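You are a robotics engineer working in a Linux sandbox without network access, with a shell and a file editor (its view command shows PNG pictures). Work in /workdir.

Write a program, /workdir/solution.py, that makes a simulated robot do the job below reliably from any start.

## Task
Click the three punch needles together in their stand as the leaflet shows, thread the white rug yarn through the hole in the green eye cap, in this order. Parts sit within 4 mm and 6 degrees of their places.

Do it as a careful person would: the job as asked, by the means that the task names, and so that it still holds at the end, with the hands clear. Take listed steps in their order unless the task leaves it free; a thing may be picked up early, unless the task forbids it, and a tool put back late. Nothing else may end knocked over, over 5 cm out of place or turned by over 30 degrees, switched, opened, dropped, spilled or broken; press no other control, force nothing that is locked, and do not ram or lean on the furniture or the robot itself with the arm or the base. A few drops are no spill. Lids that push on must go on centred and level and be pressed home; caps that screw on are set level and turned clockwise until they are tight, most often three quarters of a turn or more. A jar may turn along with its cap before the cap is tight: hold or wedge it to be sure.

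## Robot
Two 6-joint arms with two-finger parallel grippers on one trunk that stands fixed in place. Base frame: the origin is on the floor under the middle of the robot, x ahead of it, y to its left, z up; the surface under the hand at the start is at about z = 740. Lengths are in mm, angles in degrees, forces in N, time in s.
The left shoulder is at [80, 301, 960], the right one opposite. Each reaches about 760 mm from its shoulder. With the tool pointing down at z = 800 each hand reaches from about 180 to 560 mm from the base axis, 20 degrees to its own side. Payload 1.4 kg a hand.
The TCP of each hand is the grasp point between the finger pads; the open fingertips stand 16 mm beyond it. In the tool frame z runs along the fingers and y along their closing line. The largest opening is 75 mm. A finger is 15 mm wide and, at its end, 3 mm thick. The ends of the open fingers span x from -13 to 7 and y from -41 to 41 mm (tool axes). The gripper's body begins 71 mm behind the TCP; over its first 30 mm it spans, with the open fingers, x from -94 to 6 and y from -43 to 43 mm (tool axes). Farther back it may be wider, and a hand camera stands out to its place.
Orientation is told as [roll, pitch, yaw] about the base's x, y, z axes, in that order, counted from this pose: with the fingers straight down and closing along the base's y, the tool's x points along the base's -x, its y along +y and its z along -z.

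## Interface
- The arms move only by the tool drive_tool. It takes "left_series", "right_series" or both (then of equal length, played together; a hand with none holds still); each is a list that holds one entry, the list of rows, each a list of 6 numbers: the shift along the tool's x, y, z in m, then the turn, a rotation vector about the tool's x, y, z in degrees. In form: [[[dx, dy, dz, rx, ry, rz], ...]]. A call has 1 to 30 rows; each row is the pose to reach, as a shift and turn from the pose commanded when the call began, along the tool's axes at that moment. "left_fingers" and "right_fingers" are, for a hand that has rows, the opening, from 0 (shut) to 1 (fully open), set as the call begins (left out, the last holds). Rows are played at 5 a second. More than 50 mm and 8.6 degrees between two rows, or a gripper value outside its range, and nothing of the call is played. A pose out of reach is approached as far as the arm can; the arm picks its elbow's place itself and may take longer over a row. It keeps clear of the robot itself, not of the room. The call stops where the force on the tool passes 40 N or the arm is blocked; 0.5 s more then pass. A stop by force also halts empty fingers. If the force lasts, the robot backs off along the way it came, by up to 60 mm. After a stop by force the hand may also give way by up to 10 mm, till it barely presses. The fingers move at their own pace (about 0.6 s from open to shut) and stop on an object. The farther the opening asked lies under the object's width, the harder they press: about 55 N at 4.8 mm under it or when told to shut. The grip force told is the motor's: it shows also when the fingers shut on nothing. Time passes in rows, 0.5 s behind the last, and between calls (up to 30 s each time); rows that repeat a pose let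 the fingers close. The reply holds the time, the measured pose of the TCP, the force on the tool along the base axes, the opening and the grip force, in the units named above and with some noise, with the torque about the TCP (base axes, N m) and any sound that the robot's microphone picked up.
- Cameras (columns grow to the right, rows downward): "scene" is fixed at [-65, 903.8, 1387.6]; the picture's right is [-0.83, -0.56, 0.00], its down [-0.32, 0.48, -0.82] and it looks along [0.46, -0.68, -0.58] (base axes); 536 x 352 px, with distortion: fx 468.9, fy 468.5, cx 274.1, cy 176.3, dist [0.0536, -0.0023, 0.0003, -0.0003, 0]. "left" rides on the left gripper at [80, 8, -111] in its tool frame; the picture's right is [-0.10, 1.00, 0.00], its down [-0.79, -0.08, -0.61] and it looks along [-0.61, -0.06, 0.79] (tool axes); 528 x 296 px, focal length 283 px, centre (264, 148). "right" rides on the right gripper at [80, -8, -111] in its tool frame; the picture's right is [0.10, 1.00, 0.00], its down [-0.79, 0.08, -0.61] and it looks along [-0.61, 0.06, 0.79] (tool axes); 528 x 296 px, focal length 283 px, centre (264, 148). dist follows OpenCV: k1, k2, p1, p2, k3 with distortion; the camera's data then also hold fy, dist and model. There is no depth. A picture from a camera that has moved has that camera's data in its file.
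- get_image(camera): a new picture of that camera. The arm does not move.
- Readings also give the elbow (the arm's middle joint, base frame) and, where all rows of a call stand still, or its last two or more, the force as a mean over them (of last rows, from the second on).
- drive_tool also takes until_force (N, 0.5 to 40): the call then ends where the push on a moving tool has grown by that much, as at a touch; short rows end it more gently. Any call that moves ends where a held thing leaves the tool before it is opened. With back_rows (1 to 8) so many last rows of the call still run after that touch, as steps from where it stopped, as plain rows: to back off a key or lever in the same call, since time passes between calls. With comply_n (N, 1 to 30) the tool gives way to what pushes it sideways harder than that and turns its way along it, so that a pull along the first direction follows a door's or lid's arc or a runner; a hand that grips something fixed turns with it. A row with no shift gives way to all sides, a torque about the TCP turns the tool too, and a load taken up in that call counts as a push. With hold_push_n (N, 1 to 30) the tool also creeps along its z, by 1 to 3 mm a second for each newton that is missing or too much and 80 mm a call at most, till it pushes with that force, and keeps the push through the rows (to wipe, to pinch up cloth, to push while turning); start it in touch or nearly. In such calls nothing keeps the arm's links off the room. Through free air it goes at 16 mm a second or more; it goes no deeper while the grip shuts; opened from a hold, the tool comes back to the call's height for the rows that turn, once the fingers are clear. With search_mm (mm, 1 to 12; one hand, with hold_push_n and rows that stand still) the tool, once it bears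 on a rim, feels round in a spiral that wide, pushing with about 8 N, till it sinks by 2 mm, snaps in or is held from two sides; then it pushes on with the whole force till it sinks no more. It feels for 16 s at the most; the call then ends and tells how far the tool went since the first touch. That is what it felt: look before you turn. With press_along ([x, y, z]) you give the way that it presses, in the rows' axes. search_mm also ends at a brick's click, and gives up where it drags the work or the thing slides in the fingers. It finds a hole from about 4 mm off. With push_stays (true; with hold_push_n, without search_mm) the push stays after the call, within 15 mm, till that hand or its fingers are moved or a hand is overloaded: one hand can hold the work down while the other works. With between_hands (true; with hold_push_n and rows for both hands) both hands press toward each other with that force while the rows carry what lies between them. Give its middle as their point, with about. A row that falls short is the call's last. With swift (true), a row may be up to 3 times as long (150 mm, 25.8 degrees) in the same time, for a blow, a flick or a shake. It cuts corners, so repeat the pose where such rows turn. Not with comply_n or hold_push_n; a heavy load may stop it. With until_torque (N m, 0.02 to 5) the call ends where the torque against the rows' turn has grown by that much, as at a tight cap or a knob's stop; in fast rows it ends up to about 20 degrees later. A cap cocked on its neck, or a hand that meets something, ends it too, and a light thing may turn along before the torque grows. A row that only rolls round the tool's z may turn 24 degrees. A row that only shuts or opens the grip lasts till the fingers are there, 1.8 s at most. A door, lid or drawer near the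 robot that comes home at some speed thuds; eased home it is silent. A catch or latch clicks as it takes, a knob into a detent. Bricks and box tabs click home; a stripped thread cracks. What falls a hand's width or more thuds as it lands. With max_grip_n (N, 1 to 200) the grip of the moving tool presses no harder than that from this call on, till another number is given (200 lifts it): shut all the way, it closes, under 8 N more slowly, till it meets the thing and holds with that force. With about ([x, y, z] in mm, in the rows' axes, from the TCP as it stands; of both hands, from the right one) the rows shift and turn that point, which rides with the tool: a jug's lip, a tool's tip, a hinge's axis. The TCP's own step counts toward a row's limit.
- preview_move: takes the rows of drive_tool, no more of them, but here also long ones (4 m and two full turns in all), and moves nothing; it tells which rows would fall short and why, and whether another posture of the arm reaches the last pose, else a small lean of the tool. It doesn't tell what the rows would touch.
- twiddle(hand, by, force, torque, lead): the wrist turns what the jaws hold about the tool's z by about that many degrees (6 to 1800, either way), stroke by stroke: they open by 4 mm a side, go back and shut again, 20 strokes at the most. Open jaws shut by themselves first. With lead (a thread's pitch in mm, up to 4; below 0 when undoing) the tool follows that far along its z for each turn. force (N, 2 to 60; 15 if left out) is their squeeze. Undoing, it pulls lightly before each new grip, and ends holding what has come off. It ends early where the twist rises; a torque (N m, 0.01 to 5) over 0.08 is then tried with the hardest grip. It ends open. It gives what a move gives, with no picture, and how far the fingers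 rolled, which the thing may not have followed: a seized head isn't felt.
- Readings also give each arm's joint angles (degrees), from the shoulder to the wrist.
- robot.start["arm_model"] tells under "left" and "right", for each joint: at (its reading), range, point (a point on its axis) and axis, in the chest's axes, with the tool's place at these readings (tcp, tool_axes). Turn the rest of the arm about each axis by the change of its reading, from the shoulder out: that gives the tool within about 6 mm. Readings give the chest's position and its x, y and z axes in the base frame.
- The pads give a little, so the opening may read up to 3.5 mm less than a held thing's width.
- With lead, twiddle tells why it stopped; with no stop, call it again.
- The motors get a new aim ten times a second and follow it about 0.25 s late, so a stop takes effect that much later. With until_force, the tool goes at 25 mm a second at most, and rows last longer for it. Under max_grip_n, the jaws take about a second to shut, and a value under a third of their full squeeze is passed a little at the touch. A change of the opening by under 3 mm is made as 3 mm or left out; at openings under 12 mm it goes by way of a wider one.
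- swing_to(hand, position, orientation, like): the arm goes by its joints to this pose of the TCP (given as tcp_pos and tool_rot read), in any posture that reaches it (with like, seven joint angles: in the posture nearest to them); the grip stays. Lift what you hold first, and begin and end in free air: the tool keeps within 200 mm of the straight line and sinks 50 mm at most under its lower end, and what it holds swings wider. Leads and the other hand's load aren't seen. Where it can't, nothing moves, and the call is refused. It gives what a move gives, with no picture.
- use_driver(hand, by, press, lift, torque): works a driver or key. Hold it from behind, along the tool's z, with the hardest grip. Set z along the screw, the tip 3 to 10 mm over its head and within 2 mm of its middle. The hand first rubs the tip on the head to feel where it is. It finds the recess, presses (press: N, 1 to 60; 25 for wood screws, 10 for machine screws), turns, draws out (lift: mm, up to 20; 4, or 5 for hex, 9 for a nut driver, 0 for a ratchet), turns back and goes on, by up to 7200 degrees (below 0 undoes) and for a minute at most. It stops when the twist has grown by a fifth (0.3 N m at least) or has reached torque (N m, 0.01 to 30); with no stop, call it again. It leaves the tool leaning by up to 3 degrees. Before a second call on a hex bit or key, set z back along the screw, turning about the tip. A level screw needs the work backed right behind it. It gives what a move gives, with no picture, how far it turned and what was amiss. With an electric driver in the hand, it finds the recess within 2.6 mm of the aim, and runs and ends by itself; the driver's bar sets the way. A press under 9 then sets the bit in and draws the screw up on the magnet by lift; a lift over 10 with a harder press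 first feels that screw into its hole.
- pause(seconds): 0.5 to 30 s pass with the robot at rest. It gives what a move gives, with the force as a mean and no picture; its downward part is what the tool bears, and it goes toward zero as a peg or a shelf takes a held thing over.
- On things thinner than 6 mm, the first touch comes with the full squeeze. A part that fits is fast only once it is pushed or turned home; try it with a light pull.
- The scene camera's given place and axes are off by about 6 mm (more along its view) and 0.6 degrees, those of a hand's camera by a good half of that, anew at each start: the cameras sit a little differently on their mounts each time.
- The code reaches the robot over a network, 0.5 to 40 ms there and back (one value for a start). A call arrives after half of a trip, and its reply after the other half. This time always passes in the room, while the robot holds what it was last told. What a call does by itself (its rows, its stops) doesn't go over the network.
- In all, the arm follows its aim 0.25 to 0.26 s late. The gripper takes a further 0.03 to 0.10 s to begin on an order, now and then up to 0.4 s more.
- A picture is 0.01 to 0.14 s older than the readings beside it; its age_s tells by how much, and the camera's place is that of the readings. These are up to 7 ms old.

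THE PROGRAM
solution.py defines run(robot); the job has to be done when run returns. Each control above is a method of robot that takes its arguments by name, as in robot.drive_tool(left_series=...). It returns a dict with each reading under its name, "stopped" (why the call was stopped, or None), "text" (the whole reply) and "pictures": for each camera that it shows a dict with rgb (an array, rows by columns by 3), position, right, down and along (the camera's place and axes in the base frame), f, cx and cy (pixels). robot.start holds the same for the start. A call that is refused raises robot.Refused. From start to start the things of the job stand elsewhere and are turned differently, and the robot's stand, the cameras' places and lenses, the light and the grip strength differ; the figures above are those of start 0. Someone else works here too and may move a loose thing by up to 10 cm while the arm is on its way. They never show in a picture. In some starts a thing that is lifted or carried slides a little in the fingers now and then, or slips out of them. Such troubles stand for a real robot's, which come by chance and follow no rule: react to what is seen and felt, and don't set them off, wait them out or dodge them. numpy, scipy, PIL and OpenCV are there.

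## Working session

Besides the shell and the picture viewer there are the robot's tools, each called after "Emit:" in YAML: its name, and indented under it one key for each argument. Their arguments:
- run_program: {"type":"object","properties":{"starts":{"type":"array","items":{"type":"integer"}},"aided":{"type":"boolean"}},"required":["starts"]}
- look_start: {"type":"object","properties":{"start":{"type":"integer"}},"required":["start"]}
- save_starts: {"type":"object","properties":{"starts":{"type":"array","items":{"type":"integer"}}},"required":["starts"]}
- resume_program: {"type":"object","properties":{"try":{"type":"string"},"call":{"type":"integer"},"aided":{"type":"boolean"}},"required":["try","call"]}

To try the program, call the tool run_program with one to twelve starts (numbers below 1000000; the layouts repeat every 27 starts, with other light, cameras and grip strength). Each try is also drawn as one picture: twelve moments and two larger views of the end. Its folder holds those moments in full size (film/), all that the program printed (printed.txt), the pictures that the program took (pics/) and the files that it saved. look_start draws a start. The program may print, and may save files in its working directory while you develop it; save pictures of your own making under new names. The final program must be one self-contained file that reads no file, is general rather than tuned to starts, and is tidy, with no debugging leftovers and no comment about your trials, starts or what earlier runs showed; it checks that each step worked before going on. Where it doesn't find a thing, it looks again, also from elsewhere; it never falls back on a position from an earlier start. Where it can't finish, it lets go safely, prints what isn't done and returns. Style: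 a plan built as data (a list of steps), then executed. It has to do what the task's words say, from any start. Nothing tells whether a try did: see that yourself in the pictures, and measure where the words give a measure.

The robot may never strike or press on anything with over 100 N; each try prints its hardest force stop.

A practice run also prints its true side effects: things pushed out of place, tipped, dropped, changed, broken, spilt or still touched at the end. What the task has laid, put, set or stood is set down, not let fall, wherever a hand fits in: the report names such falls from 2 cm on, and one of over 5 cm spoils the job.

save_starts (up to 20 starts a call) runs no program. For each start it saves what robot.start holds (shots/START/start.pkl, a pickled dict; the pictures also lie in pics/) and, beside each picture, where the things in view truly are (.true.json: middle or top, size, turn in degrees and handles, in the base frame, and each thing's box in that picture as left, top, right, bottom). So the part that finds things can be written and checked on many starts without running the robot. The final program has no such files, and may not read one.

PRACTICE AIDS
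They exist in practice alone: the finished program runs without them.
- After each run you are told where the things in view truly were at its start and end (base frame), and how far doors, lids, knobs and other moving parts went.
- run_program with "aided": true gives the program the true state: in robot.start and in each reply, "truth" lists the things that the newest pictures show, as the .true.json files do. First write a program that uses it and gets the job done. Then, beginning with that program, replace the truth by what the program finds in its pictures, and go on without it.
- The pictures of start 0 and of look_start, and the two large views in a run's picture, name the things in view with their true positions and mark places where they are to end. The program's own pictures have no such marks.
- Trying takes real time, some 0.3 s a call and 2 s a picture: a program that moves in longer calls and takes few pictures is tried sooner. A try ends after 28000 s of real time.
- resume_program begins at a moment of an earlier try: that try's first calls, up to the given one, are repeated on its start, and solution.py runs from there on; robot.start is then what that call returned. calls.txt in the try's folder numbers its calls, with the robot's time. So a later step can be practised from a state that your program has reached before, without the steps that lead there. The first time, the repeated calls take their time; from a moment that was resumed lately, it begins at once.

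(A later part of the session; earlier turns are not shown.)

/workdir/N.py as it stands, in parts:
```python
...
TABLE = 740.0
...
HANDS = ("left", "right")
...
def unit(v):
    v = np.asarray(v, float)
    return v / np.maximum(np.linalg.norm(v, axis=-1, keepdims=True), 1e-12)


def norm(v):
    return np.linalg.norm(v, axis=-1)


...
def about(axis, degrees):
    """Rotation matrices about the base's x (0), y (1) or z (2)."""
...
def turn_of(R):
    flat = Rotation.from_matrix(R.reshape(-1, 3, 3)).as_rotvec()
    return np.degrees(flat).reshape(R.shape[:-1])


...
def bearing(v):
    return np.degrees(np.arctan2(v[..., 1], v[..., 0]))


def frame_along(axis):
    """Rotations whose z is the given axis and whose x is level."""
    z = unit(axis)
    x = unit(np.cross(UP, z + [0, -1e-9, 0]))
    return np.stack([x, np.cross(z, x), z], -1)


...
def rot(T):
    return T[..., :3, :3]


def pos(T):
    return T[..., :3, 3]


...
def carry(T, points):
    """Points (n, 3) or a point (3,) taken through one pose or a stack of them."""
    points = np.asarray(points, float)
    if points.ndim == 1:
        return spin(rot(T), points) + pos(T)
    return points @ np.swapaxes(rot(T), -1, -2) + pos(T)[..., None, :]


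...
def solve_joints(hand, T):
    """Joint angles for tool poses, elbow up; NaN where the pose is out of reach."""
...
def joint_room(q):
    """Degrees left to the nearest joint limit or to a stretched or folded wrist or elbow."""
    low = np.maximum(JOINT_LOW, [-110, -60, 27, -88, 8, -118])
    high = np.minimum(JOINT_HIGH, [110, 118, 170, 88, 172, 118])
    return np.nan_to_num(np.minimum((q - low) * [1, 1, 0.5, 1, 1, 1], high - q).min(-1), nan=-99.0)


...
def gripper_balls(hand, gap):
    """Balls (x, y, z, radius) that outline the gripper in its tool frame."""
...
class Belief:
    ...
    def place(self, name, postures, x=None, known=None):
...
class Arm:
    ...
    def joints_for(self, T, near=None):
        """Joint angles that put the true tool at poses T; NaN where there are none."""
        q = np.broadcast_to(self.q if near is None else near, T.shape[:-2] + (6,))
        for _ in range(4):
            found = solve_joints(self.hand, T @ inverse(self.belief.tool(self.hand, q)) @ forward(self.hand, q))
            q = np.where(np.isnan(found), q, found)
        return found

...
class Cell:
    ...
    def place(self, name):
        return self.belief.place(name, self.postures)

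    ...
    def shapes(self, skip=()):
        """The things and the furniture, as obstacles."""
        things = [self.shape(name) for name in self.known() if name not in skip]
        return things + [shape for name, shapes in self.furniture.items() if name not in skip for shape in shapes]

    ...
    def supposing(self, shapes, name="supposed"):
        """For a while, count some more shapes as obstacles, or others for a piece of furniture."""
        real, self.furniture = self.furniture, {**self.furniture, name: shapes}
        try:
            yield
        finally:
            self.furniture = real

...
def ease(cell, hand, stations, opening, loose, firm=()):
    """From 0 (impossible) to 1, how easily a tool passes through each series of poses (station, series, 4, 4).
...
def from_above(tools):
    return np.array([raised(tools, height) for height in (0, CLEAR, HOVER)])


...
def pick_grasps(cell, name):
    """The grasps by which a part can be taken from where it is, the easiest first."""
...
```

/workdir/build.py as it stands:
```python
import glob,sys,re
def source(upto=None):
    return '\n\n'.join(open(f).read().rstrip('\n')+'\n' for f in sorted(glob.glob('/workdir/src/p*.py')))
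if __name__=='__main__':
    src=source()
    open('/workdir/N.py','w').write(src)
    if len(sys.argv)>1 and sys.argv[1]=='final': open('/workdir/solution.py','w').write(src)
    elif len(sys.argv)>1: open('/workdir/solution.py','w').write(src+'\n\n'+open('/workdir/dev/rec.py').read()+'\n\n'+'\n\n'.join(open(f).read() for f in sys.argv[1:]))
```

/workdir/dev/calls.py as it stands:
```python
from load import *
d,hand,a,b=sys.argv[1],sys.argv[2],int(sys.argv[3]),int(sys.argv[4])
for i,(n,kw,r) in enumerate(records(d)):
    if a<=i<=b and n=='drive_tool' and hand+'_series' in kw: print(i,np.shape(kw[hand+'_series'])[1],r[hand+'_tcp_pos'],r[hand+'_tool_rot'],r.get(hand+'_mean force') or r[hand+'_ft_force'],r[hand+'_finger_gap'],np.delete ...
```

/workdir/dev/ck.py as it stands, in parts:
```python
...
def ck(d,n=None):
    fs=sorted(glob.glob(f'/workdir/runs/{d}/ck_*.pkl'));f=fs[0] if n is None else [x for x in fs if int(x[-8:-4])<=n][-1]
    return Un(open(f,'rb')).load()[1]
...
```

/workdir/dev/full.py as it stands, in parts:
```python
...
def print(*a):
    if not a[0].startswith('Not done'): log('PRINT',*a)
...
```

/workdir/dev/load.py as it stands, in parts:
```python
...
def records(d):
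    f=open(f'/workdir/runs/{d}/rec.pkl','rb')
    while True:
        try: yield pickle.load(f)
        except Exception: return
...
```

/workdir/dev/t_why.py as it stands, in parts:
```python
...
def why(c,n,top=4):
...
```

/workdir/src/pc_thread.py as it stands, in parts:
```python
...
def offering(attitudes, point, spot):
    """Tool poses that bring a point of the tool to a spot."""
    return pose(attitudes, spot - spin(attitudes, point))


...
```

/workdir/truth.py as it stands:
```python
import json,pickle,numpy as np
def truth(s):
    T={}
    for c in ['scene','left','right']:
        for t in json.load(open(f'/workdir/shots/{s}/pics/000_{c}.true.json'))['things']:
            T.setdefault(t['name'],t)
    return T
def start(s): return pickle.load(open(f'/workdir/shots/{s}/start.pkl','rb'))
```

```bash
cd /workdir; cat src/p9*; cat src/p4*
```

```text
# ---------------------------------------------------------------- choosing how to take a part

FINGER_TIP = np.array([[5.6, 0, 15], [-8.1, 0, 15]])
CLEAR, HOVER = 22.0, 50.0  # so far up the fingers are off a lying part, and so far they wait over it
ROLLS = np.arange(0.0, 360, 10)
SHOVE, RUN_UP = 36.0, 12.0  # how far the point block may be pushed, and from how far the fingers set out to it


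@dataclass
class Grip:
    """How a kind of part is held."""
    width: float
    opening: float
    pad: tuple  # where its axis crosses the finger pads, in the tool frame
    middle: float  # the place on its axis that is held
    floor: float  # the fingertips stay above this place on its axis
    depth: float  # and reach at most so far past the axis when it lies on the table
    pitches: tuple  # angles between the fingers and its downward axis
    ahead: float = 0.0  # leaning fingers reach so much farther past its axis
    skew: float = 0.0  # degrees by which the fingers stand askew to it as it lies
    liking: float = 1.0
    spare: bool = False  # it serves only to move a lying part to a better place


PAD = (-1.3, 0, 10)
GRIPS = {"point": Grip(15.5, 34, (-1.3, 0, 10.5), 0, -5, 6.1, both_ways(0, 15, 30, 45, 50, 55, 60, 65, 75, 90)),
         "handle": Grip(19.6, 44, (-1.5, 0, 8), 1.5, -30, 9, both_ways(0, 30, 52, 60, 70, 80, 90)),
         "cap": Grip(24, 44, PAD, 0, -4.4, 20, both_ways(0, 10, 20, 30, 40, 50), ahead=3)}
PRESS_GRIPS = {"handle": Grip(23, 44, (-1.3, 0, 9), 35, 15, 20, both_ways(0, 10, 20, 30)),
               "cap": Grip(24, 44, PAD, 0, -4.4, 20, both_ways(0, 10, 20, 30))}
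SPARE_GRIPS = {
    kind: sorted((Grip(width, (width + 8) / math.cos(math.radians(skew)) + abs(skew) / 3.3, PAD, middle, -99, depth,
                       both_ways(43, 49, 56, 65, 77, 90, 103, 115, 124, 131, 137),
                       skew=skew, liking=liking * min(1, depth / 6) / (1 + abs(skew) / 40), spare=True)
                  for (width, middle, liking), depth, skew in itertools.product(places, depths, both_ways(0, 15, 30, 45))),
                 key=lambda grip: -grip.liking)
    for kind, places, depths in (("point", [(15.5, 0, 0.5), (3, -21, 0.4)], (6, 4, 3)),
                                 ("handle", [(19.6, 1.5, 0.5), (17, -17, 0.45), (17, 20, 0.45)], (8, 5, 3.3)), ("cap", [], ()))}
SEATED = {"point": 7, "handle": 52, "cap": 44.5}  # height of a part's origin over that of what it sits on


def hold_for(grip, pitch):
    """A part's pose in the tool frame when it is held at a pitch."""
    R = about(1, 180 + pitch)
    corners, past = FINGER_TIP - grip.pad, R[:, 0] * np.sign(R[2, 0])
    along = max(grip.middle, grip.floor - (corners @ R[:, 2]).min())
    back = max(0, (corners @ past).max() - grip.depth) * (abs(pitch) > 42) - grip.ahead * min(1, abs(pitch) / 30)
    return pose(R, grip.pad - along * R[:, 2] + back * past)


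def as_gripped(place, grip, roll):
    """The place that a part takes up in fingers that stand at a roll round it."""
    pivot = at(*carry(place, grip.middle * UP))
    return rolled(rolled(pivot, grip.skew) @ inverse(pivot) @ place, roll)


def support_of(name):
    part = PARTS[name]
    return {"point": "stand", "handle": f"{part.colour} point", "cap": f"{part.colour} handle"}[part.kind]


def seat_on_support(name):
    part = PARTS[name]
    return at(*(HOLES[part.colour] if part.kind == "point" else (0, 0)), SEATED[part.kind])


def seat_of(cell, name):
    """Where a part belongs, going by what is in place already."""
    support = support_of(name)
    placed = support == "stand" or support in cell.known() and cell.parent(support) == support_of(support)
    return (cell.place(support) if placed else seat_of(cell, support)) @ seat_on_support(name)


def ease(cell, hand, stations, opening, loose, firm=()):
    """From 0 (impossible) to 1, how easily a tool passes through each series of poses (station, series, 4, 4).

    It may come close to the firm shapes, whose places are well known, and keeps farther off the loose ones.
    """
    if not stations.size:
        return np.zeros(0)
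    q = cell.arms[hand].joints_for(stations)
    score = np.clip(joint_room(q).min(0) / 16 - 0.1, 0, 1) * (np.abs(np.diff(q, axis=0)).max((0, 2)) < 30)
    for bump in cell.arms[hand].bumps:
        offsets = offset_of(bump, stations)
        score /= 1 + 9 * ((norm(offsets[..., :3]) < 35) & (norm(offsets[..., 3:]) < 22)).any(0)
    balls = gripper_balls(hand, opening)
    wanted = np.concatenate([np.clip(2.4 - 0.08 * balls[:, 2], 1.2, 10), np.full(12, 20)])
    for postures in q:
        if (live := score > 0).any():
            rooms = cell.rooms(hand, postures[live], firm, balls, 21) / wanted
            score[live] = np.minimum(score[live], 1.4 * rooms.min(-1) - 0.4)
        if (live := score > 0).any():
            rooms = clearance(*cell.arm_balls(hand, postures[live], balls), loose, 26) / (wanted + 5)
            score[live] = np.minimum(score[live], rooms.min(-1) + 0.1)
    return np.maximum(score, 0)


def raised(tools, height):
    """Tool poses on the way up from others, which begins square to the closing line of the fingers."""
    jaws = rot(tools)[..., 1]
    return shifted(tools, min(height, CLEAR) * unit(UP - jaws * jaws[..., 2:]) + max(height - CLEAR, 0) * UP)


def from_above(tools):
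    return np.array([raised(tools, height) for height in (0, CLEAR, HOVER)])


@dataclass
class Grasp:
    hand: str
    grip: Grip
    pitch: float
    roll: float  # of the hand round the part's axis
    score: float


def seat_options(cell, hand, name, hold):
    """The ease of seating a held part at each roll."""
    tools = rolled(seat_of(cell, name), ROLLS) @ inverse(hold)
    return ease(cell, hand, from_above(tools), GRIPS[PARTS[name].kind].opening,
                cell.shapes([name, "stand"]), [cell.shape("stand")])


def pick_options(cell, hand, name, places, hold, opening, lean=30):
    """The ease of taking a part from each of some places, or of laying it there, with the jaws less than lean off level."""
    tools = places @ inverse(hold)
    scores = np.clip(1 - np.abs(tools[:, 2, 1]) / math.sin(math.radians(lean)), 0, 1)
    scores[scores > 0] *= ease(cell, hand, from_above(tools[scores > 0]), opening, cell.shapes([name]))
    return scores


def seat_table(cell, name):
    """For each hand and pitch, the ease of seating a part that was taken at each roll."""
    grip, table = GRIPS[PARTS[name].kind], {}
    for hand, pitch in itertools.product(HANDS, grip.pitches):
        scores = seat_options(cell, hand, name, hold_for(grip, pitch))
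        scores = np.minimum(scores, ndimage.uniform_filter1d(scores, 3, mode="wrap"))
        table[hand, pitch] = np.maximum(scores, np.roll(scores, len(ROLLS) // 2) if PARTS[name].kind == "cap" else scores.max())
    return table


def pick_grasps(cell, name):
    """The grasps by which a part can be taken from where it is, the easiest first."""
    kind, place, grasps = PARTS[name].kind, cell.place(name), []
    usual = [GRIPS[kind], replace(GRIPS[kind], opening=GRIPS[kind].width + 7, liking=0.4)]
    for grip in usual + (SPARE_GRIPS[kind] if abs(place[2, 2]) < 0.5 else []):
        if grip.spare and any(grasp.score > 0.6 * grip.liking for grasp in grasps):
            break
        rolls = np.arange(0.0, 360, 5) if grip.spare else ROLLS
        holds = np.array([hold_for(grip, pitch) for pitch in grip.pitches]).repeat(len(rolls), 0)
        pitches, rolls = np.repeat(grip.pitches, len(rolls)), np.tile(rolls, len(grip.pitches))
        for hand in HANDS:
            scores = pick_options(cell, hand, name, as_gripped(place, grip, rolls), holds, grip.opening, 60 if grip.spare else 30)
            scores *= grip.liking * (1 - np.abs(pitches) / 150 * (kind == "cap"))
            grasps += [Grasp(hand, grip, *values) for values in zip(pitches, rolls, scores) if values[-1] > 0]
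    return sorted(grasps, key=lambda grasp: -grasp.score)


def best_score(grasps):
    return grasps[0].score if grasps else 0


def both(first, second):
    """The ease of doing two things."""
    return np.minimum(first, second) + 0.2 * first * second


def best_direct(grasps, table):
    """The grasp that serves best both to pick a part up and to seat it."""
    def seating(grasp):
        return 0 if grasp.grip.spare else table[grasp.hand, grasp.pitch][round(grasp.roll / 10)]

    return max((replace(grasp, score=both(grasp.score, seating(grasp))) for grasp in grasps), key=lambda grasp: grasp.score)


def free_spots(cell, count, room, skip=()):
    """Random spots on the table, among the things of the job, with so much room round them."""
    low, high = cell.span
    spots = np.column_stack([cell.rng.uniform(low[:2], high[:2], (count, 2)), np.full(count, TABLE + 8)])
    return spots[clearance(spots, 0, cell.shapes(skip), room + 1) > room]


def relay_places(cell, name, table, count=900):
    """Free places on the table from which a part could be taken and seated, and how easily."""
    part, grip, places, scores = PARTS[name], GRIPS[PARTS[name].kind], [], []
    for hand in HANDS:
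        pitches = [pitch for pitch in grip.pitches if (abs(pitch) >= 45) != (part.kind == "cap")]
        for pitch in sorted(pitches, key=lambda pitch: -table[hand, pitch].max())[:4]:
            spots = free_spots(cell, count, 20 - part.stages[0, 0], [name])
            if cell.yarn is not None:
                spots = spots[norm(spots[:, None] - cell.yarn[::3]).min(-1) > 55]
            rolls = cell.rng.choice(ROLLS if part.kind == "cap" else [90, 270], len(spots))
            places.append(lying(part, spots, cell.rng.uniform(0, 360, len(spots))))
            scores.append(both(pick_options(cell, hand, name, rolled(places[-1], rolls), hold_for(grip, pitch), grip.opening),
                               table[hand, pitch][np.round(rolls / 10).astype(int)]))
    return np.concatenate(places), np.concatenate(scores)


def plan_laying(cell, hand, name, hold, roll, places, scores):
    """The score and the pose of the best of some rated places for laying a part down that is held so."""
    best = np.argsort(-scores)[:max(400, np.sum(scores > 0.1))]
    rolls = np.array([roll, roll + 180] if PARTS[name].kind == "cap" else [90, 270])
    places = rolled(places[best, None], rolls).reshape(-1, 4, 4)
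    scores = both(np.repeat(scores[best], 2) + 0.02, pick_options(cell, hand, name, places, hold, GRIPS[PARTS[name].kind].opening))
    scores /= 1 + norm(pos(places) - pos(cell.place(name))) / 2500
    return scores.max(), places[scores.argmax()]


def plan_relay(cell, name, grasps, rated):
    """The best grasp for moving a part to one of some rated places, and that place."""
    offers, tried = [], set()
    for grasp in grasps:
        if (sort := (grasp.hand, grasp.pitch // 25, grasp.roll // 90)) not in tried and len(tried) < 10:
            tried.add(sort)
            score, place = plan_laying(cell, grasp.hand, name, hold_for(grasp.grip, grasp.pitch), grasp.roll, *rated)
            offers.append((replace(grasp, score=both(grasp.score, score)), place))
    return max(offers, key=lambda offer: offer[0].score)


def plan_shove(cell, hand, moved):
    """The ease of pushing the point block along one of its axes with shut fingers, and the pose in which they meet it."""
    block, count = cell.furniture["point block"][0], 3000
    way = unit(push := pos(moved.place) - pos(block.place))
    face = (pos(block.place) - way * (np.abs(way @ rot(block.place)) @ block.size) / 2) * [1, 1, 0] + TABLE * UP
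    attitudes = frame_along(cell.rng.normal(size=(count, 3)) * [0.7, 0.7, 0] - UP) @ about(2, cell.rng.uniform(0, 360, count))
    balls = carry(pose(attitudes, np.zeros(3)), gripper_balls(hand, 0)[:, :3])
    heights = balls[..., 2] - balls[..., 2].min(-1, keepdims=True) + 9
    first = np.arange(count), np.argmax(balls @ way - 999 * (heights > block.size[2] + 5), -1)
    tools = pose(attitudes, face + heights[first][:, None] * UP - balls[first])
    scores = ease(cell, hand, from_above(shifted(tools, -RUN_UP * way)), 0, cell.shapes()) * np.clip(2 - heights[first] / 25, 0.3, 1)
    with cell.supposing([moved], "point block"):
        scores = np.minimum(scores, ease(cell, hand, from_above(shifted(tools, push - RUN_UP * way)), 0, cell.shapes()))
    return scores.max(), tools[scores.argmax()]


def plan_press(cell, name):
    """The grasp from above in which pressing down bends an arm least."""
    grip, place, grasps = PRESS_GRIPS[PARTS[name].kind], cell.place(name), []
    for hand, pitch in itertools.product(HANDS, grip.pitches):
        tools = rolled(place, ROLLS) @ inverse(hold_for(grip, pitch))
        scores = ease(cell, hand, from_above(tools), grip.opening, cell.shapes([name, "stand"]), [cell.shape("stand")])
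        for roll, score, tool in zip(ROLLS[scores > 0], scores[scores > 0], tools[scores > 0]):
            bend = np.abs(jacobian(hand, cell.arms[hand].joints_for(tool))[2] / STIFFNESS)
            grasps.append(Grasp(hand, grip, pitch, roll, score / (1 + 5 * norm(bend)) / (1 + abs(pitch) / 60)))
    if not grasps:
        raise Trouble(f"no hand can get over the {name}")
    return max(grasps, key=lambda grasp: grasp.score * cell.rng.uniform(0.9, 1))
# ---------------------------------------------------------------- the things of the job

STAND_SIZE = np.array([240.0, 90.0, 46.0])
STAND_TOP = TABLE + STAND_SIZE[2]
BLOCK_SIZE = np.array([160.0, 48.0, 40.0])
HOLES = {"red": (-75.0, 8.0), "blue": (0.0, 8.0), "green": (75.0, 8.0)}
NEEDLE = {"red": 27.0, "blue": 31.0, "green": 34.0}
KINDS = ("point", "handle", "cap")
EYE_CENTRE, EYE_RADIUS = 13.0, 5.5
EYED = "green cap"


@dataclass
class Thing:
    """A rigid thing: what the cameras look for and the room it takes; its z is up when assembled."""
    name: str
    kind: str
    colour: str
    drums: list
    stages: np.ndarray = None

    def shape(self, place):
        if self.stages is None:
            return Box(place @ at(z=-STAND_SIZE[2] / 2), STAND_SIZE)
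        return Lathe(place, self.stages)

    def middles(self):
        return np.array([(*drum.at, (drum.low + drum.high) / 2) for drum in self.drums])

    def trace(self, picture, place, span, shapes=()):
        own = [] if self.stages is None else [Lathe(place, self.stages + [0.4, -0.4, -0.8])]
        return Edges(picture, place, self.drums, span, [*shapes, *own])

    def lowest(self, place):
        """The height of its lowest point."""
        rise = place[..., 2, 2, None]
        low, high, radius = self.stages.T
        return place[..., 2, 3] + (np.minimum(low * rise, high * rise) - radius * np.sqrt(1.000001 - rise**2)).min(-1)


def make_part(kind, colour):
    if kind == "point":
        tip = -7 - NEEDLE[colour]
        drums = [Drum(colour, -6.8, 6.8, 7.6), Drum("grey", tip + 2, -8, 1.5, "rod"), Drum("grey", 8, 16, 3, "rod")]
        stages = [(tip, -7, 1.5), (-7, 7, 8), (7, 17, 3)]
    elif kind == "handle":
        drums = [Drum(colour, -6.5, 9.5, 9.8, "band"), Drum(colour, -36.5, -32.3, 14.4, "band", slants=(48, 180))]
        stages = [(-45, -40, 7), (-40, -36.5, 11), (-36.5, -32.3, 14.4), (-32.3, -26, 11), (-26, -6.5, 8.6),
                  (-6.5, 9.5, 9.8), (9.5, 31, 8.4), (31, 38, 11.5), (38, 45, 5)]
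    else:
        drums = [Drum(colour, -6.2, 6.2, 12.1, bevel=1)]
        stages = [(-6.5, 6.5, 12), (6.5, 19.5, 1.5)]
    return Thing(f"{colour} {kind}", kind, colour, drums, np.array(stages, float))


PARTS = {part.name: part for part in (make_part(kind, colour) for kind in KINDS for colour in COLOURS)}
STAND = Thing("stand", "stand", "", [Drum(colour, 0, 0, radius, "disc", HOLES[colour], bare=bare) for colour in COLOURS
                                     for radius, bare in ((18, False), (9, True))])
THINGS = {"stand": STAND, **PARTS}


def part_balls(part, place):
    """Balls that cover a part."""
    balls = []
    for low, high, radius in part.stages:
        inset = min(radius, (high - low) / 2)
        for z in np.linspace(low + inset, high - inset, 1 + int((high - low) / 7)):
            if radius < 1.6 * inset:
                balls.append((0, 0, z, radius))
            else:
                balls += [(*heading(a)[:2] * (radius - inset), z, inset) for a in range(0, 360, 45)]
    balls = np.array(balls, float)
    return np.column_stack([carry(place, balls[:, :3]), balls[:, 3]])


def eye_roll(picture, place, colour):
    """The roll that turns a cap's x along the hole of its eye; unlike the ring, yarn runs on over the cap's rim."""
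    middle, scale = picture.project(carry(place, EYE_CENTRE * UP)), 0.4 * picture.f[0] / norm(picture.local(pos(place)))
    grid = np.stack(np.meshgrid(*[np.arange(-45.0, 46)] * 2), -1)
    rgb = lookup(picture.rgb, middle + scale * grid)
    share = tint(rgb, colour) / (rgb.max(-1) + 25)
    pale = np.clip(1.5 - 1.6 * share / np.percentile(share[norm(grid) < 22], 70), 0, 1).astype(np.float32)
    rays = heading(np.arange(0, 360, 10))[:, :2] * np.linspace(0, 20, 9)[:, None, None]
    runs = lookup(pale, grid[20:-20, 20:-20] + 45 + rays[:, :, None, None]).min(0)
    yarn = np.max([np.minimum(runs, np.roll(runs, opposite, 0)).max(0) for opposite in (18, 19)], 0)
    steel = (pale[20:-20, 20:-20] - 0.55 - 0.45 * yarn).astype(np.float32)
    ring = EYE_CENTRE * UP + EYE_RADIUS * heading(np.arange(-50.0, 231, 10))[:, [2, 0, 1]]
    ring = np.vstack([ring + [x, 0, 0] for x in (-0.6, 0, 0.6)])
    rolls, shifts = np.arange(-90.0, 90), np.array(list(itertools.product(range(23, 28), repeat=2)))
    scores = lookup(steel, (picture.project(carry(rolled(place, rolls), ring)) - middle) / scale + shifts[:, None, None]).mean(-1)
    return rolls[ndimage.gaussian_filter1d(scores.max(0), 2, mode="wrap").argmax()]
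```

```bash
cd /workdir/dev; export OMP_NUM_THREADS=1 OPENBLAS_NUM_THREADS=1; cat > /tmp/a.py <<'E'
import sys;sys.path.insert(0,'/workdir/dev')
from load import *
for i,(n,kw,r) in enumerate(records('039_start68')):
    if i>240: break
    if n=='get_image' and r.get('truth'):
        for t in r['truth']:
            if 'red needle point' in t['name']: print(i,kw['camera'][0],int(t['centre'][0]),int(t['centre'][1]),t['yaw'],end=' | ')
print()
print([(t['name'],t['centre']) for t in next(records('039_start68'))[2]['truth']])
E
python3 /tmp/a.py; python3 calls.py 039_start68 left 155 232 | awk '{print $1,$2,$3,$4,$5,$6,$7,$8}' | awk 'NR%3==0' | cut -c1-80
```

```text
6 r 686 212 -144.0 | 8 r 686 212 -144.0 | 10 r 686 212 -144.0 | 13 r 686 212 -144.0 | 15 r 686 212 -144.0 | 19 l 686 212 -144.0 | 21 l 686 212 -144.0 | 24 l 686 212 -144.0 | 26 l 686 212 -144.0 | 28 l 686 212 -144.0 | 30 l 686 212 -144.0 | 32 l 686 212 -144.0 | 34 l 686 212 -144.0 | 36 l 686 212 -144.0 | 38 l 686 212 -144.0 | 41 l 686 212 -144.0 | 44 l 686 212 -144.0 | 47 l 686 212 -144.0 | 50 r 686 212 -144.0 | 53 r 686 212 -144.0 | 56 r 686 212 -144.0 | 60 r 686 212 -144.0 | 64 l 686 212 -144.0 | 67 l 686 212 -144.0 | 70 l 686 212 -144.0 | 78 l 686 212 -144.0 | 80 l 686 212 -144.0 | 82 l 686 212 -144.0 | 85 l 686 212 -144.0 | 88 l 686 212 -144.0 | 91 l 686 212 -144.0 | 95 l 686 212 -144.0 | 98 l 686 212 -144.0 | 108 l 686 212 -144.0 | 111 l 686 212 -144.0 | 119 l 686 212 -144.0 | 121 l 686 212 -144.0 | 124 l 686 212 -144.0 | 126 l 686 212 -144.0 | 132 l 686 212 -144.0 | 134 l 686 212 -144.0 | 138 r 686 212 -144.0 | 139 l 686 212 -144.0 | 144 r 686 212 -144.0 | 145 l 686 212 -144.0 | 150 r 686 212 -144.0 | 151 l 686 212 -144.0 | 161 l 686 212 -144.0 | 163 l 686 212 -144.0 | 165 l 686 212 -144.0 | 168 l 686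 212 -144.0 | 170 l 686 212 -144.0 | 176 l 686 212 -144.0 | 178 l 686 212 -144.0 | 187 l 686 212 -144.0 | 189 l 686 212 -144.0 | 192 l 686 212 -144.0 | 194 l 686 212 -144.0 | 200 l 686 212 -144.0 | 202 l 686 212 -144.0 | 205 r 686 212 -144.0 | 206 l 686 212 -144.0 | 211 r 686 212 -144.0 | 212 l 686 212 -144.0 | 216 r 686 212 -144.0 | 217 l 686 212 -144.0 | 226 l 686 212 -144.0 | 228 l 686 212 -144.0 | 230 l 686 212 -144.0 | 233 l 745 204 106.0 | 239 l 745 204 106.0 | 
[('needle stand', [517.0, 128.0, 763.0]), ('red needle point', [686.0, 212.0, 748.0]), ('blue needle point', [450.0, 301.0, 748.0]), ('green needle point', [721.0, 421.0, 748.0]), ('red needle handle', [397.0, 50.0, 753.0]), ('red eye cap', [605.0, 26.0, 753.0]), ('blue needle handle', [424.0, -255.0, 753.0]), ('blue eye cap', [424.0, 234.0, 753.0]), ('green needle handle', [412.0, -198.0, 753.0]), ('green eye cap', [504.0, 549.0, 753.0]), ('white rug yarn', [667.0, -137.0, 756.0]), ('handle rest', [495.0, -133.0, 750.0]), ('point block', [581.0, 355.0, 760.0])]
159 24 [571.7, 130.9, 837.1] [15.6, 10.7, -125.0]
164 10 [450.4, 310.5, 791.0] [-4.2, -17.2, -88.7]
169 6 [453.8, 305.3, 768.1] [5.3, 0.9, 52.0]
173 1 [453.4, 310.7, 755.0] [5.0, 0.7, 52.3]
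177 9 [471.8, 300.2, 804.4] [4.2, 0.0, 84.5]
181 3 [470.4, 299.3, 755.7] [4.5, -1.2, 83.6]
184 9 [470.2, 299.1, 804.4] [4.1, -1.5, 84.3]
188 15 [474.8, 299.9, 788.9] [-1.3, -10.1, 22.8]
193 6 [475.6, 301.7, 765.2] [4.6, 29.3, 86.3]
197 1 [476.2, 299.4, 753.6] [5.2, 29.1, 86.5]
201 28 [512.6, 135.1, 846.0] [7.6, -60.1, -5.3]
208 1 [512.2, 135.6, 823.7] [8.0, -60.2, -4.9]
213 1 [510.9, 135.4, 822.7] [9.3, -60.0, -6.7]
218 1 [511.0, 136.7, 822.5] [7.8, -60.2, -4.3]
221 1 [511.0, 138.9, 794.7] [7.6, -59.5, -4.9]
225 1 [520.0, 155.4, 830.4] [-18.9, 15.0, 50.5]
231 30 [670.5, 231.9, 813.9] [29.8, -23.8, -74.8]
```

```bash
cd /workdir/dev; cat t_why2.py | head -40; cp ../runs/039_start68/film/11_* /tmp/f.png; ls ../runs/039_start68/ck_* | tail -5; cat ../src/p2*; grep -n "RANGE\|def joint_room" -A3 ../src/p1* | head -50
```

```text
from t_why import *
ims=[]
for d,call,k,n in (('035_start10',9999,68,'blue point'),('035_start14',9999,23,'green point'),('035_start1',0,70,'blue point'),('035_start1',0,83,'blue point')):
    for kk,nn,cell,p,T in looks(d):
        if kk==k+1: break
    c=ck(d,9999);c.belief=cell.belief;c.furniture=cell.furniture
    for a in c.arms.values(): a.motor=PARK.copy();a.belief=c.belief;a.bumps=[]
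    print(d);why(c,n,5);b=c.furniture['point block'][0];print('   block',pos(b.place).round(),round(bearing(b.place[:3,0])),b.size,'local',carry(inverse(b.place),carry(c.place(n),[[0,0,17],[0,0,0],[0,0,-38]])).round().tolist())
    p.place=p.after;ims.append(draw_boxes(c,p))
plot.grid(ims,2,'/workdir/v/m.png')
../runs/039_start68/ck_0256.pkl
../runs/039_start68/ck_0263.pkl
../runs/039_start68/ck_0270.pkl
../runs/039_start68/ck_0277.pkl
../runs/039_start68/ck_0284.pkl
# ---------------------------------------------------------------- clearance

@dataclass
class Box:
    place: np.ndarray
    size: np.ndarray

    def distance(self, points):
        d = np.abs((points - pos(self.place)) @ rot(self.place)) - np.asarray(self.size) / 2
        return norm(np.maximum(d, 0)) + np.minimum(d.max(-1), 0)

    def bounds(self):
        return pos(self.place), norm(np.asarray(self.size)) / 2

    def hides(self, eyes, points):
        """Whether it stands between each of some eyes and each of some points."""
        eyes, points = carry(inverse(self.place), eyes)[:, None], carry(inverse(self.place), points)
        near, far = ((side * self.size - eyes) / (points - eyes + 1e-9) for side in (-0.5, 0.5))
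        return np.minimum(near, far).max(-1) < np.minimum(np.maximum(near, far).min(-1), 1)


@dataclass
class Rod:
    start: np.ndarray
    end: np.ndarray
    radius: float

    def distance(self, points):
        along = self.end - self.start
        t = np.clip((points - self.start) @ along / max(along @ along, 1e-9), 0, 1)
        return norm(points - self.start - t[..., None] * along) - self.radius

    def bounds(self):
        return (self.start + self.end) / 2, norm(self.end - self.start) / 2 + self.radius


@dataclass
class Lathe:
    """A stack of cylinders (low, high, radius) about the z of its place."""
    place: np.ndarray
    stages: np.ndarray

    def distance(self, points):
        local = (points - pos(self.place)) @ rot(self.place)
        low, high, radius = self.stages.T
        out = np.hypot(local[..., :1], local[..., 1:2]) - radius
        along = np.maximum(low - local[..., 2:], local[..., 2:] - high)
        return (np.hypot(np.maximum(out, 0), np.maximum(along, 0)) + np.minimum(np.maximum(out, along), 0)).min(-1)

    def bounds(self):
        return pos(self.place), math.hypot(np.abs(self.stages[:, :2]).max(), self.stages[:, 2].max())


FINGER_SECTIONS = (  # z, least and greatest x, thickness
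    (15.2, -8.3, 5.8, 2.6), (9, -12.5, 6.3, 3.4), (1, -18, 6.8, 4.4), (-7, -23, 7.3, 5.4), (-15, -28, 7.6, 6.5),
    (-26, -36, 7.6, 11.3), (-40, -46, 7.6, 17.3), (-52, -66, 7.6, 22), (-62, -94, 7.6, 23))


def gripper_balls(hand, gap):
    """Balls (x, y, z, radius) that outline the gripper in its tool frame."""
    balls = []
    for z, back, front, thick in FINGER_SECTIONS:
        for x in np.linspace(back, front, 2 + int((front - back) / (10 if z > -20 else 20))):
            balls += [(x, s * (gap / 2 + y), z, 0) for s in (-1, 1) for y in (0, thick)]
    for x, y in itertools.product((-82, -57, -31, -6), (-31, -10, 10, 31)):
        balls += [(x, y, -74, 13), (x, y, -88, 13)]
    balls += [(-44, 0, z, 31) for z in (-115, -145, -175)]
    balls += [(x, 8 * SIDE[hand], -115, 7) for x in (0, 20, 40, 60)]
    balls += [(88, 8 * SIDE[hand], -121, 22)]
    return np.array(balls, float)


def link_balls(hand, q):
    """Centres and radii of balls that outline the arm's links, from the wrist to the shoulder."""
    shoulder, elbow, pitch, wrist, link, _ = arm_chain(hand, q)
    centres = [wrist + spin(link, [x, 0, 0]) for x in (45.0, 75.0)] + [wrist, (wrist + pitch) / 2, pitch]
    centres += [pitch + f * (elbow - pitch) for f in (0.2, 0.4, 0.6, 0.8, 1)]
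    centres += [shoulder + f * (elbow - shoulder) for f in (0.75, 0.5)]
    return np.stack(centres, -2), np.array([42.0, 42, 38, 38, 46, 42, 42, 44, 50, 60, 45, 45])


def arm_shapes(hand, q, tool, gap):
    """An arm as an obstacle to the other one."""
    shoulder, elbow, pitch, wrist, link, _ = arm_chain(hand, q)
    camera = carry(tool, [88, 8 * SIDE[hand], -121])
    return [Rod(shoulder, elbow, 55), Rod(elbow, pitch, 56), Rod(pitch, wrist, 46),
            Rod(wrist, wrist + spin(link, [70.0, 0, 0]), 46), Rod(wrist, carry(tool, [-44, 0, -120]), 33),
            Rod(carry(tool, [-20, 0, -115]), camera, 8), Rod(camera, camera, 22)] + finger_boxes(tool, gap)


def finger_boxes(tool, gap):
    boxes = [Box(tool @ at(-44, 0, -80), np.array([100, max(86, gap + 46), 38]))]
    for (z0, *_), (z1, back, front, thick) in zip(FINGER_SECTIONS, FINGER_SECTIONS[1:]):
        size = np.array([front - back, gap + 2 * thick, z0 - z1])
        boxes.append(Box(tool @ at((back + front) / 2, 0, (z0 + z1) / 2), size))
    return boxes


TRUNK = [Box(at(z=817), np.array([320.0, 870, 66])), Rod(np.array([-45.0, 0, 850]), np.array([-45.0, 0, 1600]), 35),
         *(Rod(arm_base(hand) - 120 * UP, arm_base(hand), 50) for hand in HANDS)]


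def clearance(points, radii, obstacles, reach=60.0):
    """Distance of each ball to the obstacles, up to reach."""
    flat = points.reshape(-1, 3)
    room, sizes = np.full(len(flat), float(reach)), np.resize(radii, len(flat))
    squares = np.sum(flat**2, -1)
    for shape in obstacles:
        centre, size = shape.bounds()
        near = squares - 2 * flat @ centre + centre @ centre < (size + reach + sizes) ** 2
        if near.any():
            room[near] = np.minimum(room[near], shape.distance(flat[near]) - sizes[near])
    return room.reshape(points.shape[:-1])


def body_room(hand, q, balls):
    """How far an arm with these balls at its hand stays from the robot's trunk and both its upper arms."""
    shoulder, elbow, *_, tool = arm_chain(hand, q)
    links, radii = link_balls(hand, q)
    balls = balls[(balls[:, 3] > 0) | (np.arange(len(balls)) % 5 == 0)]
    points, radii = np.concatenate([carry(tool, balls[:, :3]), links[..., :-2, :]], -2), np.append(balls[:, 3], radii[:-2])
    way, along = (points - shoulder[..., None, :])[..., :-6, :], unit(elbow - shoulder)[..., None, :]
    beside = norm(way - np.clip(np.sum(way * along, -1, keepdims=True), 0, UPPER_ARM) * along) - radii[:-6] - 55
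    other = Rod(arm_base(OTHER[hand]), arm_base(OTHER[hand]) + UPPER_ARM * UP, 50)
    return np.minimum(clearance(points, radii, [*TRUNK, other], 45).min(-1), beside.min(-1))
211:def joint_room(q):
212-    """Degrees left to the nearest joint limit or to a stretched or folded wrist or elbow."""
213-    low = np.maximum(JOINT_LOW, [-110, -60, 27, -88, 8, -118])
214-    high = np.minimum(JOINT_HIGH, [110, 118, 170, 88, 172, 118])
```

View /tmp/f.png

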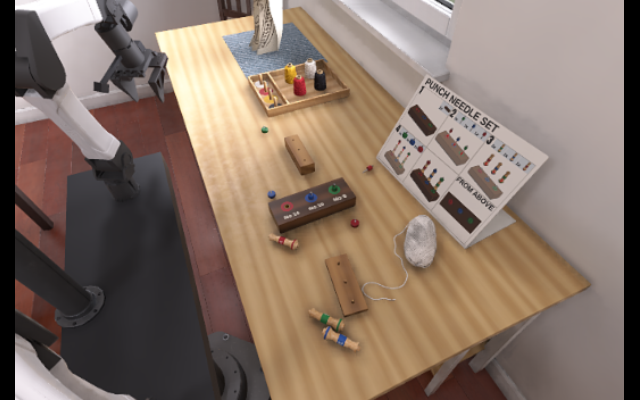

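```bash
cd /workdir; python3 build.py; cd dev; cat t_why.py; cat > /tmp/a.py <<'E'
import sys;sys.path.insert(0,'/workdir/dev')
from t_why import *
c=ck('039_start68',9999);n='red point'
print(pos(c.place(n)).round(),bearing(c.place(n)[:3,2]))
for k in ('leaflet','beyond'): print(k,[(pos(b.place).round(),b.size.round(),turn_of(rot(b.place)).round()) for b in c.furniture[k]])
why(c,n,6)
for k in ('leaflet','beyond'):
    with c.supposing([],k): print('without',k,[(g.hand,g.pitch,g.roll,round(g.score,3),g.grip.width,g.grip.skew) for g in pick_grasps(c,n)[:4]])
E
export OMP_NUM_THREADS=1 OPENBLAS_NUM_THREADS=1; timeout 500 python3 /tmp/a.py; sed -n 150,215p ../src/p1*
```

```text
from ck import *
def cell_of(d):
    c=pickle.load(open(f'/workdir/runs/{d}/cell.pkl','rb'))
    for a in c.arms.values(): a.motor=PARK.copy()
    return c
def why(c,n,top=4):
    kind,place=PARTS[n].kind,c.place(n);rows=[]
    print(n,pos(place).round(),'axis',round(bearing(place[:3,2])),round(angle_between(place[:3,2],UP)))
    obs={k:[c.shape(k)] for k in c.known() if k!=n}|c.furniture
    for hand,grip in itertools.product(HANDS,[GRIPS[kind]]+SPARE_GRIPS[kind]):
        for pitch in grip.pitches:
            tools=as_gripped(place,grip,ROLLS)@inverse(hold_for(grip,pitch));lev=np.clip(1-np.abs(tools[:,2,1])/.866,0,1)
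            q=c.arms[hand].joints_for(from_above(tools));jr=joint_room(q).min(0)
            balls=gripper_balls(hand,grip.opening);wanted=np.concatenate([np.clip(2.4-0.08*balls[:,2],1.2,10),np.full(12,20)])
            for k in np.flatnonzero((lev>0)&(jr>-1)):
                P,R=c.arm_balls(hand,q[:,k],balls);worst=(9,'',0,0)
                for name,sh in obs.items():
                    cl=clearance(P,R,sh,40);s=cl/(wanted+5)+.1;j=np.unravel_index(s.argmin(),s.shape)
                    worst=min(worst,(s.min(),name,j[1]-len(balls),cl.min()))
                t=(1.4*c.rooms(hand,q[:,k],[],balls,21)/wanted-.4).min(0);tb=t.argmin();t=t.min()
                rows.append((min(jr[k]/16-.1,worst[0],t,1)*(lev[k] if min(jr[k]/16-.1,worst[0],t)>0 else 1),hand,grip.width,grip.depth,grip.skew,pitch,ROLLS[k],jr[k],q[0,k].round(),(round(t,2).item(),balls[tb,:3].round().tolist() if tb<len(balls) else tb-len(balls)),worst,grip.liking))
    for r in sorted(rows,key=lambda r:-r[0])[:top]: print('   %.2f %s w%s d%s k%s p%s r%.0f jr%.0f'%r[:8],r[8],'tab',r[9],'obs %.2f %s b%d %.0fmm'%r[10],'like %.2f'%r[11])
if __name__=='__main__':
    c=cell_of(sys.argv[1])
    for n in sys.argv[2:]: why(c,n)
[752. 196. 748.] 15.078214839151736
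leaflet [(array([924.,  31., 864.]), array([ 36., 436., 340.]), array([-1., 36.,  4.])), (array([1021.,   38.,  740.]), array([400., 436.,  40.]), array([0., 0., 4.]))]
beyond [(array([650., 804., 740.]), array([600, 400, 112]), array([0., 0., 0.])), (array([650., 852., 740.]), array([600, 400, 220]), array([0., 0., 0.]))]
red point [752. 196. 748.] axis 15 90
   -0.50 left w3 d3 k0 p131 r230 jr2 [ 3. 86. 31. 14. 78. 40.] tab (-0.5, [6.0, 8.0, 15.0]) obs 0.00 stand b-1 -1mm like 0.20
   -0.72 left w3 d3 k0 p137 r230 jr12 [ 4. 78. 51. -3. 83. 41.] tab (-0.1, [6.0, 8.0, 15.0]) obs -0.72 stand b-1 -12mm like 0.20
   -0.79 left w3 d3 k0 p137 r220 jr14 [  2.  79.  55. -13.  77.  49.] tab (-0.79, [6.0, 8.0, 15.0]) obs -0.55 stand b-1 -10mm like 0.20
   -0.81 left w3 d3 k0 p131 r220 jr8 [ 1. 83. 43. -1. 71. 47.] tab (-0.81, [6.0, 8.0, 15.0]) obs 0.30 stand b-1 3mm like 0.20
   -0.94 left w3 d3 k0 p137 r240 jr8 [ 6. 80. 42.  8. 90. 35.] tab (0.64, [88.0, 8.0, -121.0]) obs -0.94 stand b-1 -16mm like 0.20
   -0.97 left w3 d4 k0 p137 r240 jr8 [ 6. 80. 42.  8. 90. 35.] tab (-0.16, [6.0, 8.0, 15.0]) obs -0.97 stand b-1 -16mm like 0.27
without leaflet []
without beyond []
def arm_base(hand):
    return np.array([60.0, 300.0 * SIDE[hand], 960.0])


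def arm_chain(hand, q):
    """Shoulder, elbow, wrist pitch joint, wrist centre, wrist frame and tool pose."""
    q, s = np.asarray(q, float), SIDE[hand]
    plane = about(2, -s * q[..., 0])
    shoulder = arm_base(hand) + spin(plane, [20.0, 0, 0])
    elbow = shoulder + spin(plane @ about(1, q[..., 1]), UPPER_ARM * UP)
    pitch = elbow + spin(plane @ about(1, q[..., 1] + q[..., 2] - 90), FOREARM)
    link = plane @ about(1, q[..., 1] + q[..., 2] + q[..., 3] - 180)
    wrist = pitch - spin(link, WRIST_DROP * UP)
    R = link @ about(0, s * (q[..., 4] - 90)) @ about(2, s * q[..., 5]) @ TOOL_DOWN
    return shoulder, elbow, pitch, wrist, link, pose(R, wrist + spin(R, WRIST_TO_TCP))


def forward(hand, q):
    return arm_chain(hand, q)[-1]


def jacobian(hand, q):
    """Tool shift (m) and turn (rad) in base axes for each radian of each joint."""
    T, moved = forward(hand, q), forward(hand, q + 0.01 * np.eye(6))
    change = np.hstack([(pos(moved) - pos(T)) / 1000, np.radians(turn_of(rot(moved) @ rot(T).T))])
    return change.T / np.radians(0.01)


def weight_torques(hand, q):
    """The torque of the arm's own weight on each joint, N m."""
    shoulder, elbow, pitch, wrist, link, tool = arm_chain(hand, q)
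    masses = [(1.47, (shoulder + elbow) / 2), (0.98, (elbow + pitch) / 2),
              (0.47, (pitch + wrist) / 2 + 20 * link[..., :, 0]), (0.4, wrist), (0.7, carry(tool, [-40, 0, -100]))]
    axes = [link[..., :, 1]] * 3 + [SIDE[hand] * link[..., :, 0], -SIDE[hand] * tool[..., :3, 2]]
    torques = [np.zeros(np.shape(q)[:-1])]
    for j, (axis, origin) in enumerate(zip(axes, (shoulder, elbow, pitch, wrist, wrist))):
        lever = sum(mass * (place - origin) for mass, place in masses[j:])
        torques.append(9.81e-3 * (axis[..., 1] * lever[..., 0] - axis[..., 0] * lever[..., 1]))
    return np.stack(torques, -1)


def solve_joints(hand, T):
    """Joint angles for tool poses, elbow up; NaN where the pose is out of reach."""
    s = SIDE[hand]
    w = pos(T) - spin(rot(T), WRIST_TO_TCP) - arm_base(hand)
    azimuth = bearing(w)
    M = about(2, -azimuth) @ rot(T) @ TOOL_DOWN
    pitch = np.arctan2(M[..., 0, 2], M[..., 2, 2])
    pitch = np.where(pitch > 2.2, pitch - 2 * np.pi, pitch)
    side = np.degrees(-np.arcsin(np.clip(M[..., 1, 2], -1, 1)))
    roll = np.degrees(np.arctan2(M[..., 1, 0], M[..., 1, 1]))
    out = np.hypot(w[..., 0], w[..., 1]) - 20 + WRIST_DROP * np.sin(pitch)
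    high = w[..., 2] + WRIST_DROP * np.cos(pitch)
    fore = norm(FOREARM)
    c = (out**2 + high**2 - UPPER_ARM**2 - fore**2) / (2 * UPPER_ARM * fore)
    bend = np.arccos(np.where(np.abs(c) <= 1, c, np.nan))
    q2 = np.degrees(np.arctan2(out, high) - np.arctan2(fore * np.sin(bend), UPPER_ARM + fore * np.cos(bend)))
    q3 = np.degrees(bend + math.atan2(FOREARM[2], FOREARM[0]))
    return np.stack([-s * azimuth, q2, q3, np.degrees(pitch) + 180 - q2 - q3, 90 + s * side, s * roll], -1)


def joint_room(q):
    """Degrees left to the nearest joint limit or to a stretched or folded wrist or elbow."""
    low = np.maximum(JOINT_LOW, [-110, -60, 27, -88, 8, -118])
    high = np.minimum(JOINT_HIGH, [110, 118, 170, 88, 172, 118])
    return np.nan_to_num(np.minimum((q - low) * [1, 1, 0.5, 1, 1, 1], high - q).min(-1), nan=-99.0)
```

```bash
cd /workdir/dev; cat > /tmp/a.py <<'E'
import sys;sys.path.insert(0,'/workdir/dev')
from t_why import *
c=ck('039_start68',9999);n='red point';rng=np.random.default_rng(0);P=c.place(n)
for a in c.arms.values(): a.bumps=[]
N_=60000
for what,z,gap in (('needle -21',-21,11),('needle -29',-29,11),('hub',0,24),('behind, shut',24,0)):
    way=unit(rng.normal(size=(N_,3))*[.35,.5,.35]+[.75,-.1,-.6]);A=frame_along(way)@about(2,rng.uniform(0,360,N_))
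    spot=carry(P,[0,0,z]);T=offering(A,np.array([-1.3,0,13]),spot)
    balls=gripper_balls('left',gap)
    ok=joint_room(solve_joints('left',T))>-4;T=T[ok]
    low=(carry(T,balls[:,:3])[...,2]-balls[:,3]).min(-1)-TABLE
    T=T[low>0.5]
    s=ease(c,'left',from_above(T),gap,c.shapes([n]))
    across=np.abs(T[:,:3,1]@P[:3,2])
    s2=s*(across<0.5)
    print(what,spot.round(),ok.sum(),len(T),(s>0).sum(),s.max(initial=0).round(2),(s2>0).sum(),s2.max(initial=0).round(2))
    for k in np.argsort(-s2)[:3]:
        if s2[k]>0: print('    z',T[k,:3,2].round(2),'y',T[k,:3,1].round(2),'x',T[k,:3,0].round(2),c.arms['left'].joints_for(T[k]).round())
E
export OMP_NUM_THREADS=1 OPENBLAS_NUM_THREADS=1; timeout 500 python3 /tmp/a.py
```

```text
needle -21 [732. 191. 748.] 24194 633 30 0.42 0 0.0
needle -29 [724. 189. 748.] 25536 789 57 0.45 1 0.01
    z [ 0.54 -0.44 -0.72] y [ 0.59 -0.41  0.69] x [ 0.6   0.8  -0.03] [   8.   78.   45.   21.   71. -112.]
hub [752. 196. 748.] 19205 5 0 0.0 0 0.0
behind, shut [775. 203. 748.] 13065 3482 216 0.39 110 0.37
    z [ 0.88  0.11 -0.45] y [-0.45 -0.04 -0.89] x [ 0.12 -0.99 -0.01] [  8.  87.  42.  -8. 106.  95.]
    z [ 0.88  0.11 -0.47] y [-0.47 -0.02 -0.88] x [ 0.11 -0.99 -0.03] [  8.  87.  41.  -5. 106.  93.]
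    z [ 0.8  -0.37 -0.47] y [ 0.4  -0.26  0.88] x [0.45 0.89 0.06] [   8.   87.   42.   -6.   77. -104.]
```

```bash
cd /workdir/dev; cat > jumps.py <<'E'
from load import *
for d in sys.argv[1:]:
    last={};grabbed=-99;lastlow={}
    tcp=[]
    for i,(n,kw,r) in enumerate(records(d)):
        if not isinstance(r,dict): continue
        for h in HANDS:
            if h+'_tcp_pos' in r and r[h+'_finger_gap']<70: tcp.append((i,np.array(r[h+'_tcp_pos'])))
        if n=='get_image' and r.get('truth'):
            for t in r['truth']:
                if 'yarn' in t['name']: continue
                s=np.array(t['centre'])
                if t['name'] in last:
                    j,o=last[t['name']]
                    if norm(s-o)>15 and abs(s[2]-o[2])<3 and s[2]<780 and not any(k>=j-1 and norm(p-o)<45 for k,p in tcp[-400:]): print(d,j,i,t['name'],o.round().astype(int),'->',s.round().astype(int),round(norm(s-o)))
                last[t['name']]=(i,s)
E
export OMP_NUM_THREADS=1 OPENBLAS_NUM_THREADS=1; timeout 570 python3 jumps.py $(cd ../runs; ls -d 03[3-9]_*); (cd ../runs; ls -d 03[3-9]_* | wc -l)
```

```text
034_start9 1081 1093 rug wool skein [ 617 -184  775] -> [ 575 -115  775] 81
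035_start15 855 861 rug wool skein [ 790 -164  775] -> [ 701 -168  775] 89
035_start15 1088 1090 rug wool skein [ 719 -167  775] -> [ 729 -190  775] 25
035_start16 1484 1486 rug wool skein [359  39 775] -> [334  38 773] 25
035_start16 1549 1552 green needle point [420  78 755] -> [436  83 755] 17
035_start26 1531 1540 rug wool skein [725 -12 775] -> [678  36 775] 67
035_start26 1546 1551 rug wool skein [678  36 775] -> [532 210 775] 227
035_start26 1589 1592 rug wool skein [532 210 775] -> [477 281 776] 90
035_start26 1631 1634 needle stand [378 336 763] -> [287 371 763] 97
035_start26 1640 1644 rug wool skein [383 292 780] -> [362 255 778] 43
035_start26 1649 1651 rug wool skein [363 249 776] -> [350 260 776] 17
035_start26 1651 1653 needle stand [294 367 763] -> [309 357 763] 18
035_start26 1670 1673 needle stand [330 354 763] -> [344 361 763] 16
035_start26 1761 1765 needle stand [345 361 763] -> [288 380 763] 60
035_start26 1788 1790 rug wool skein [415 258 775] -> [452 261 775] 37
035_start26 1800 1802 rug wool skein [453 261 775] -> [498 277 775] 48
035_start8 1058 1064 rug wool skein [ 697 -171  775] -> [639 -98 775] 93
035_start8 1101 1107 rug wool skein [ 642 -103  775] -> [545  45 775] 177
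035_start8 1107 1109 rug wool skein [545  45 775] -> [581  25 775] 41
035_start8 1686 1689 rug wool skein [620  44 775] -> [588  79 775] 47
035_start8 1696 1708 rug wool skein [588  79 775] -> [573  95 775] 22
037_start26 379 381 rug wool skein [736 -22 775] -> [566 232 775] 306
037_start26 424 427 rug wool skein [618 181 775] -> [640 170 775] 25
037_start26 462 465 rug wool skein [643 170 775] -> [678 119 775] 62
037_start26 528 530 rug wool skein [679 116 775] -> [691  90 775] 29
037_start26 823 825 rug wool skein [691  90 775] -> [709  63 775] 32
038_start28 162 168 point block [614 413 760] -> [613 390 760] 23
038_start35 996 1000 handle rest [481 -50 750] -> [ 487 -150  750] 100
038_start37 135 141 point block [553 240 760] -> [555 207 760] 33
038_start37 867 874 rug wool skein [ 620 -369  776] -> [ 582 -357  776] 40
038_start37 917 919 handle rest [ 531 -200  750] -> [ 518 -160  750] 42
038_start37 966 979 rug wool skein [ 409 -118  773] -> [397 -96 773] 25
038_start46 878 886 rug wool skein [648 -67 775] -> [600 -63 775] 48
038_start51 727 729 red eye cap [622 343 753] -> [577 300 753] 62
039_start61 129 131 red needle point [390 322 748] -> [334 350 748] 63
039_start63 115 119 green needle point [591 242 748] -> [565 165 748] 81
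039_start64 138 146 point block [553 240 760] -> [560 202 760] 39
039_start66 150 154 green needle point [313  44 748] -> [254  95 748] 78
039_start68 230 233 red needle point [686 212 748] -> [745 204 748] 60
039_start76 1062 1068 handle rest [430   0 750] -> [432 -19 750] 19
46
```

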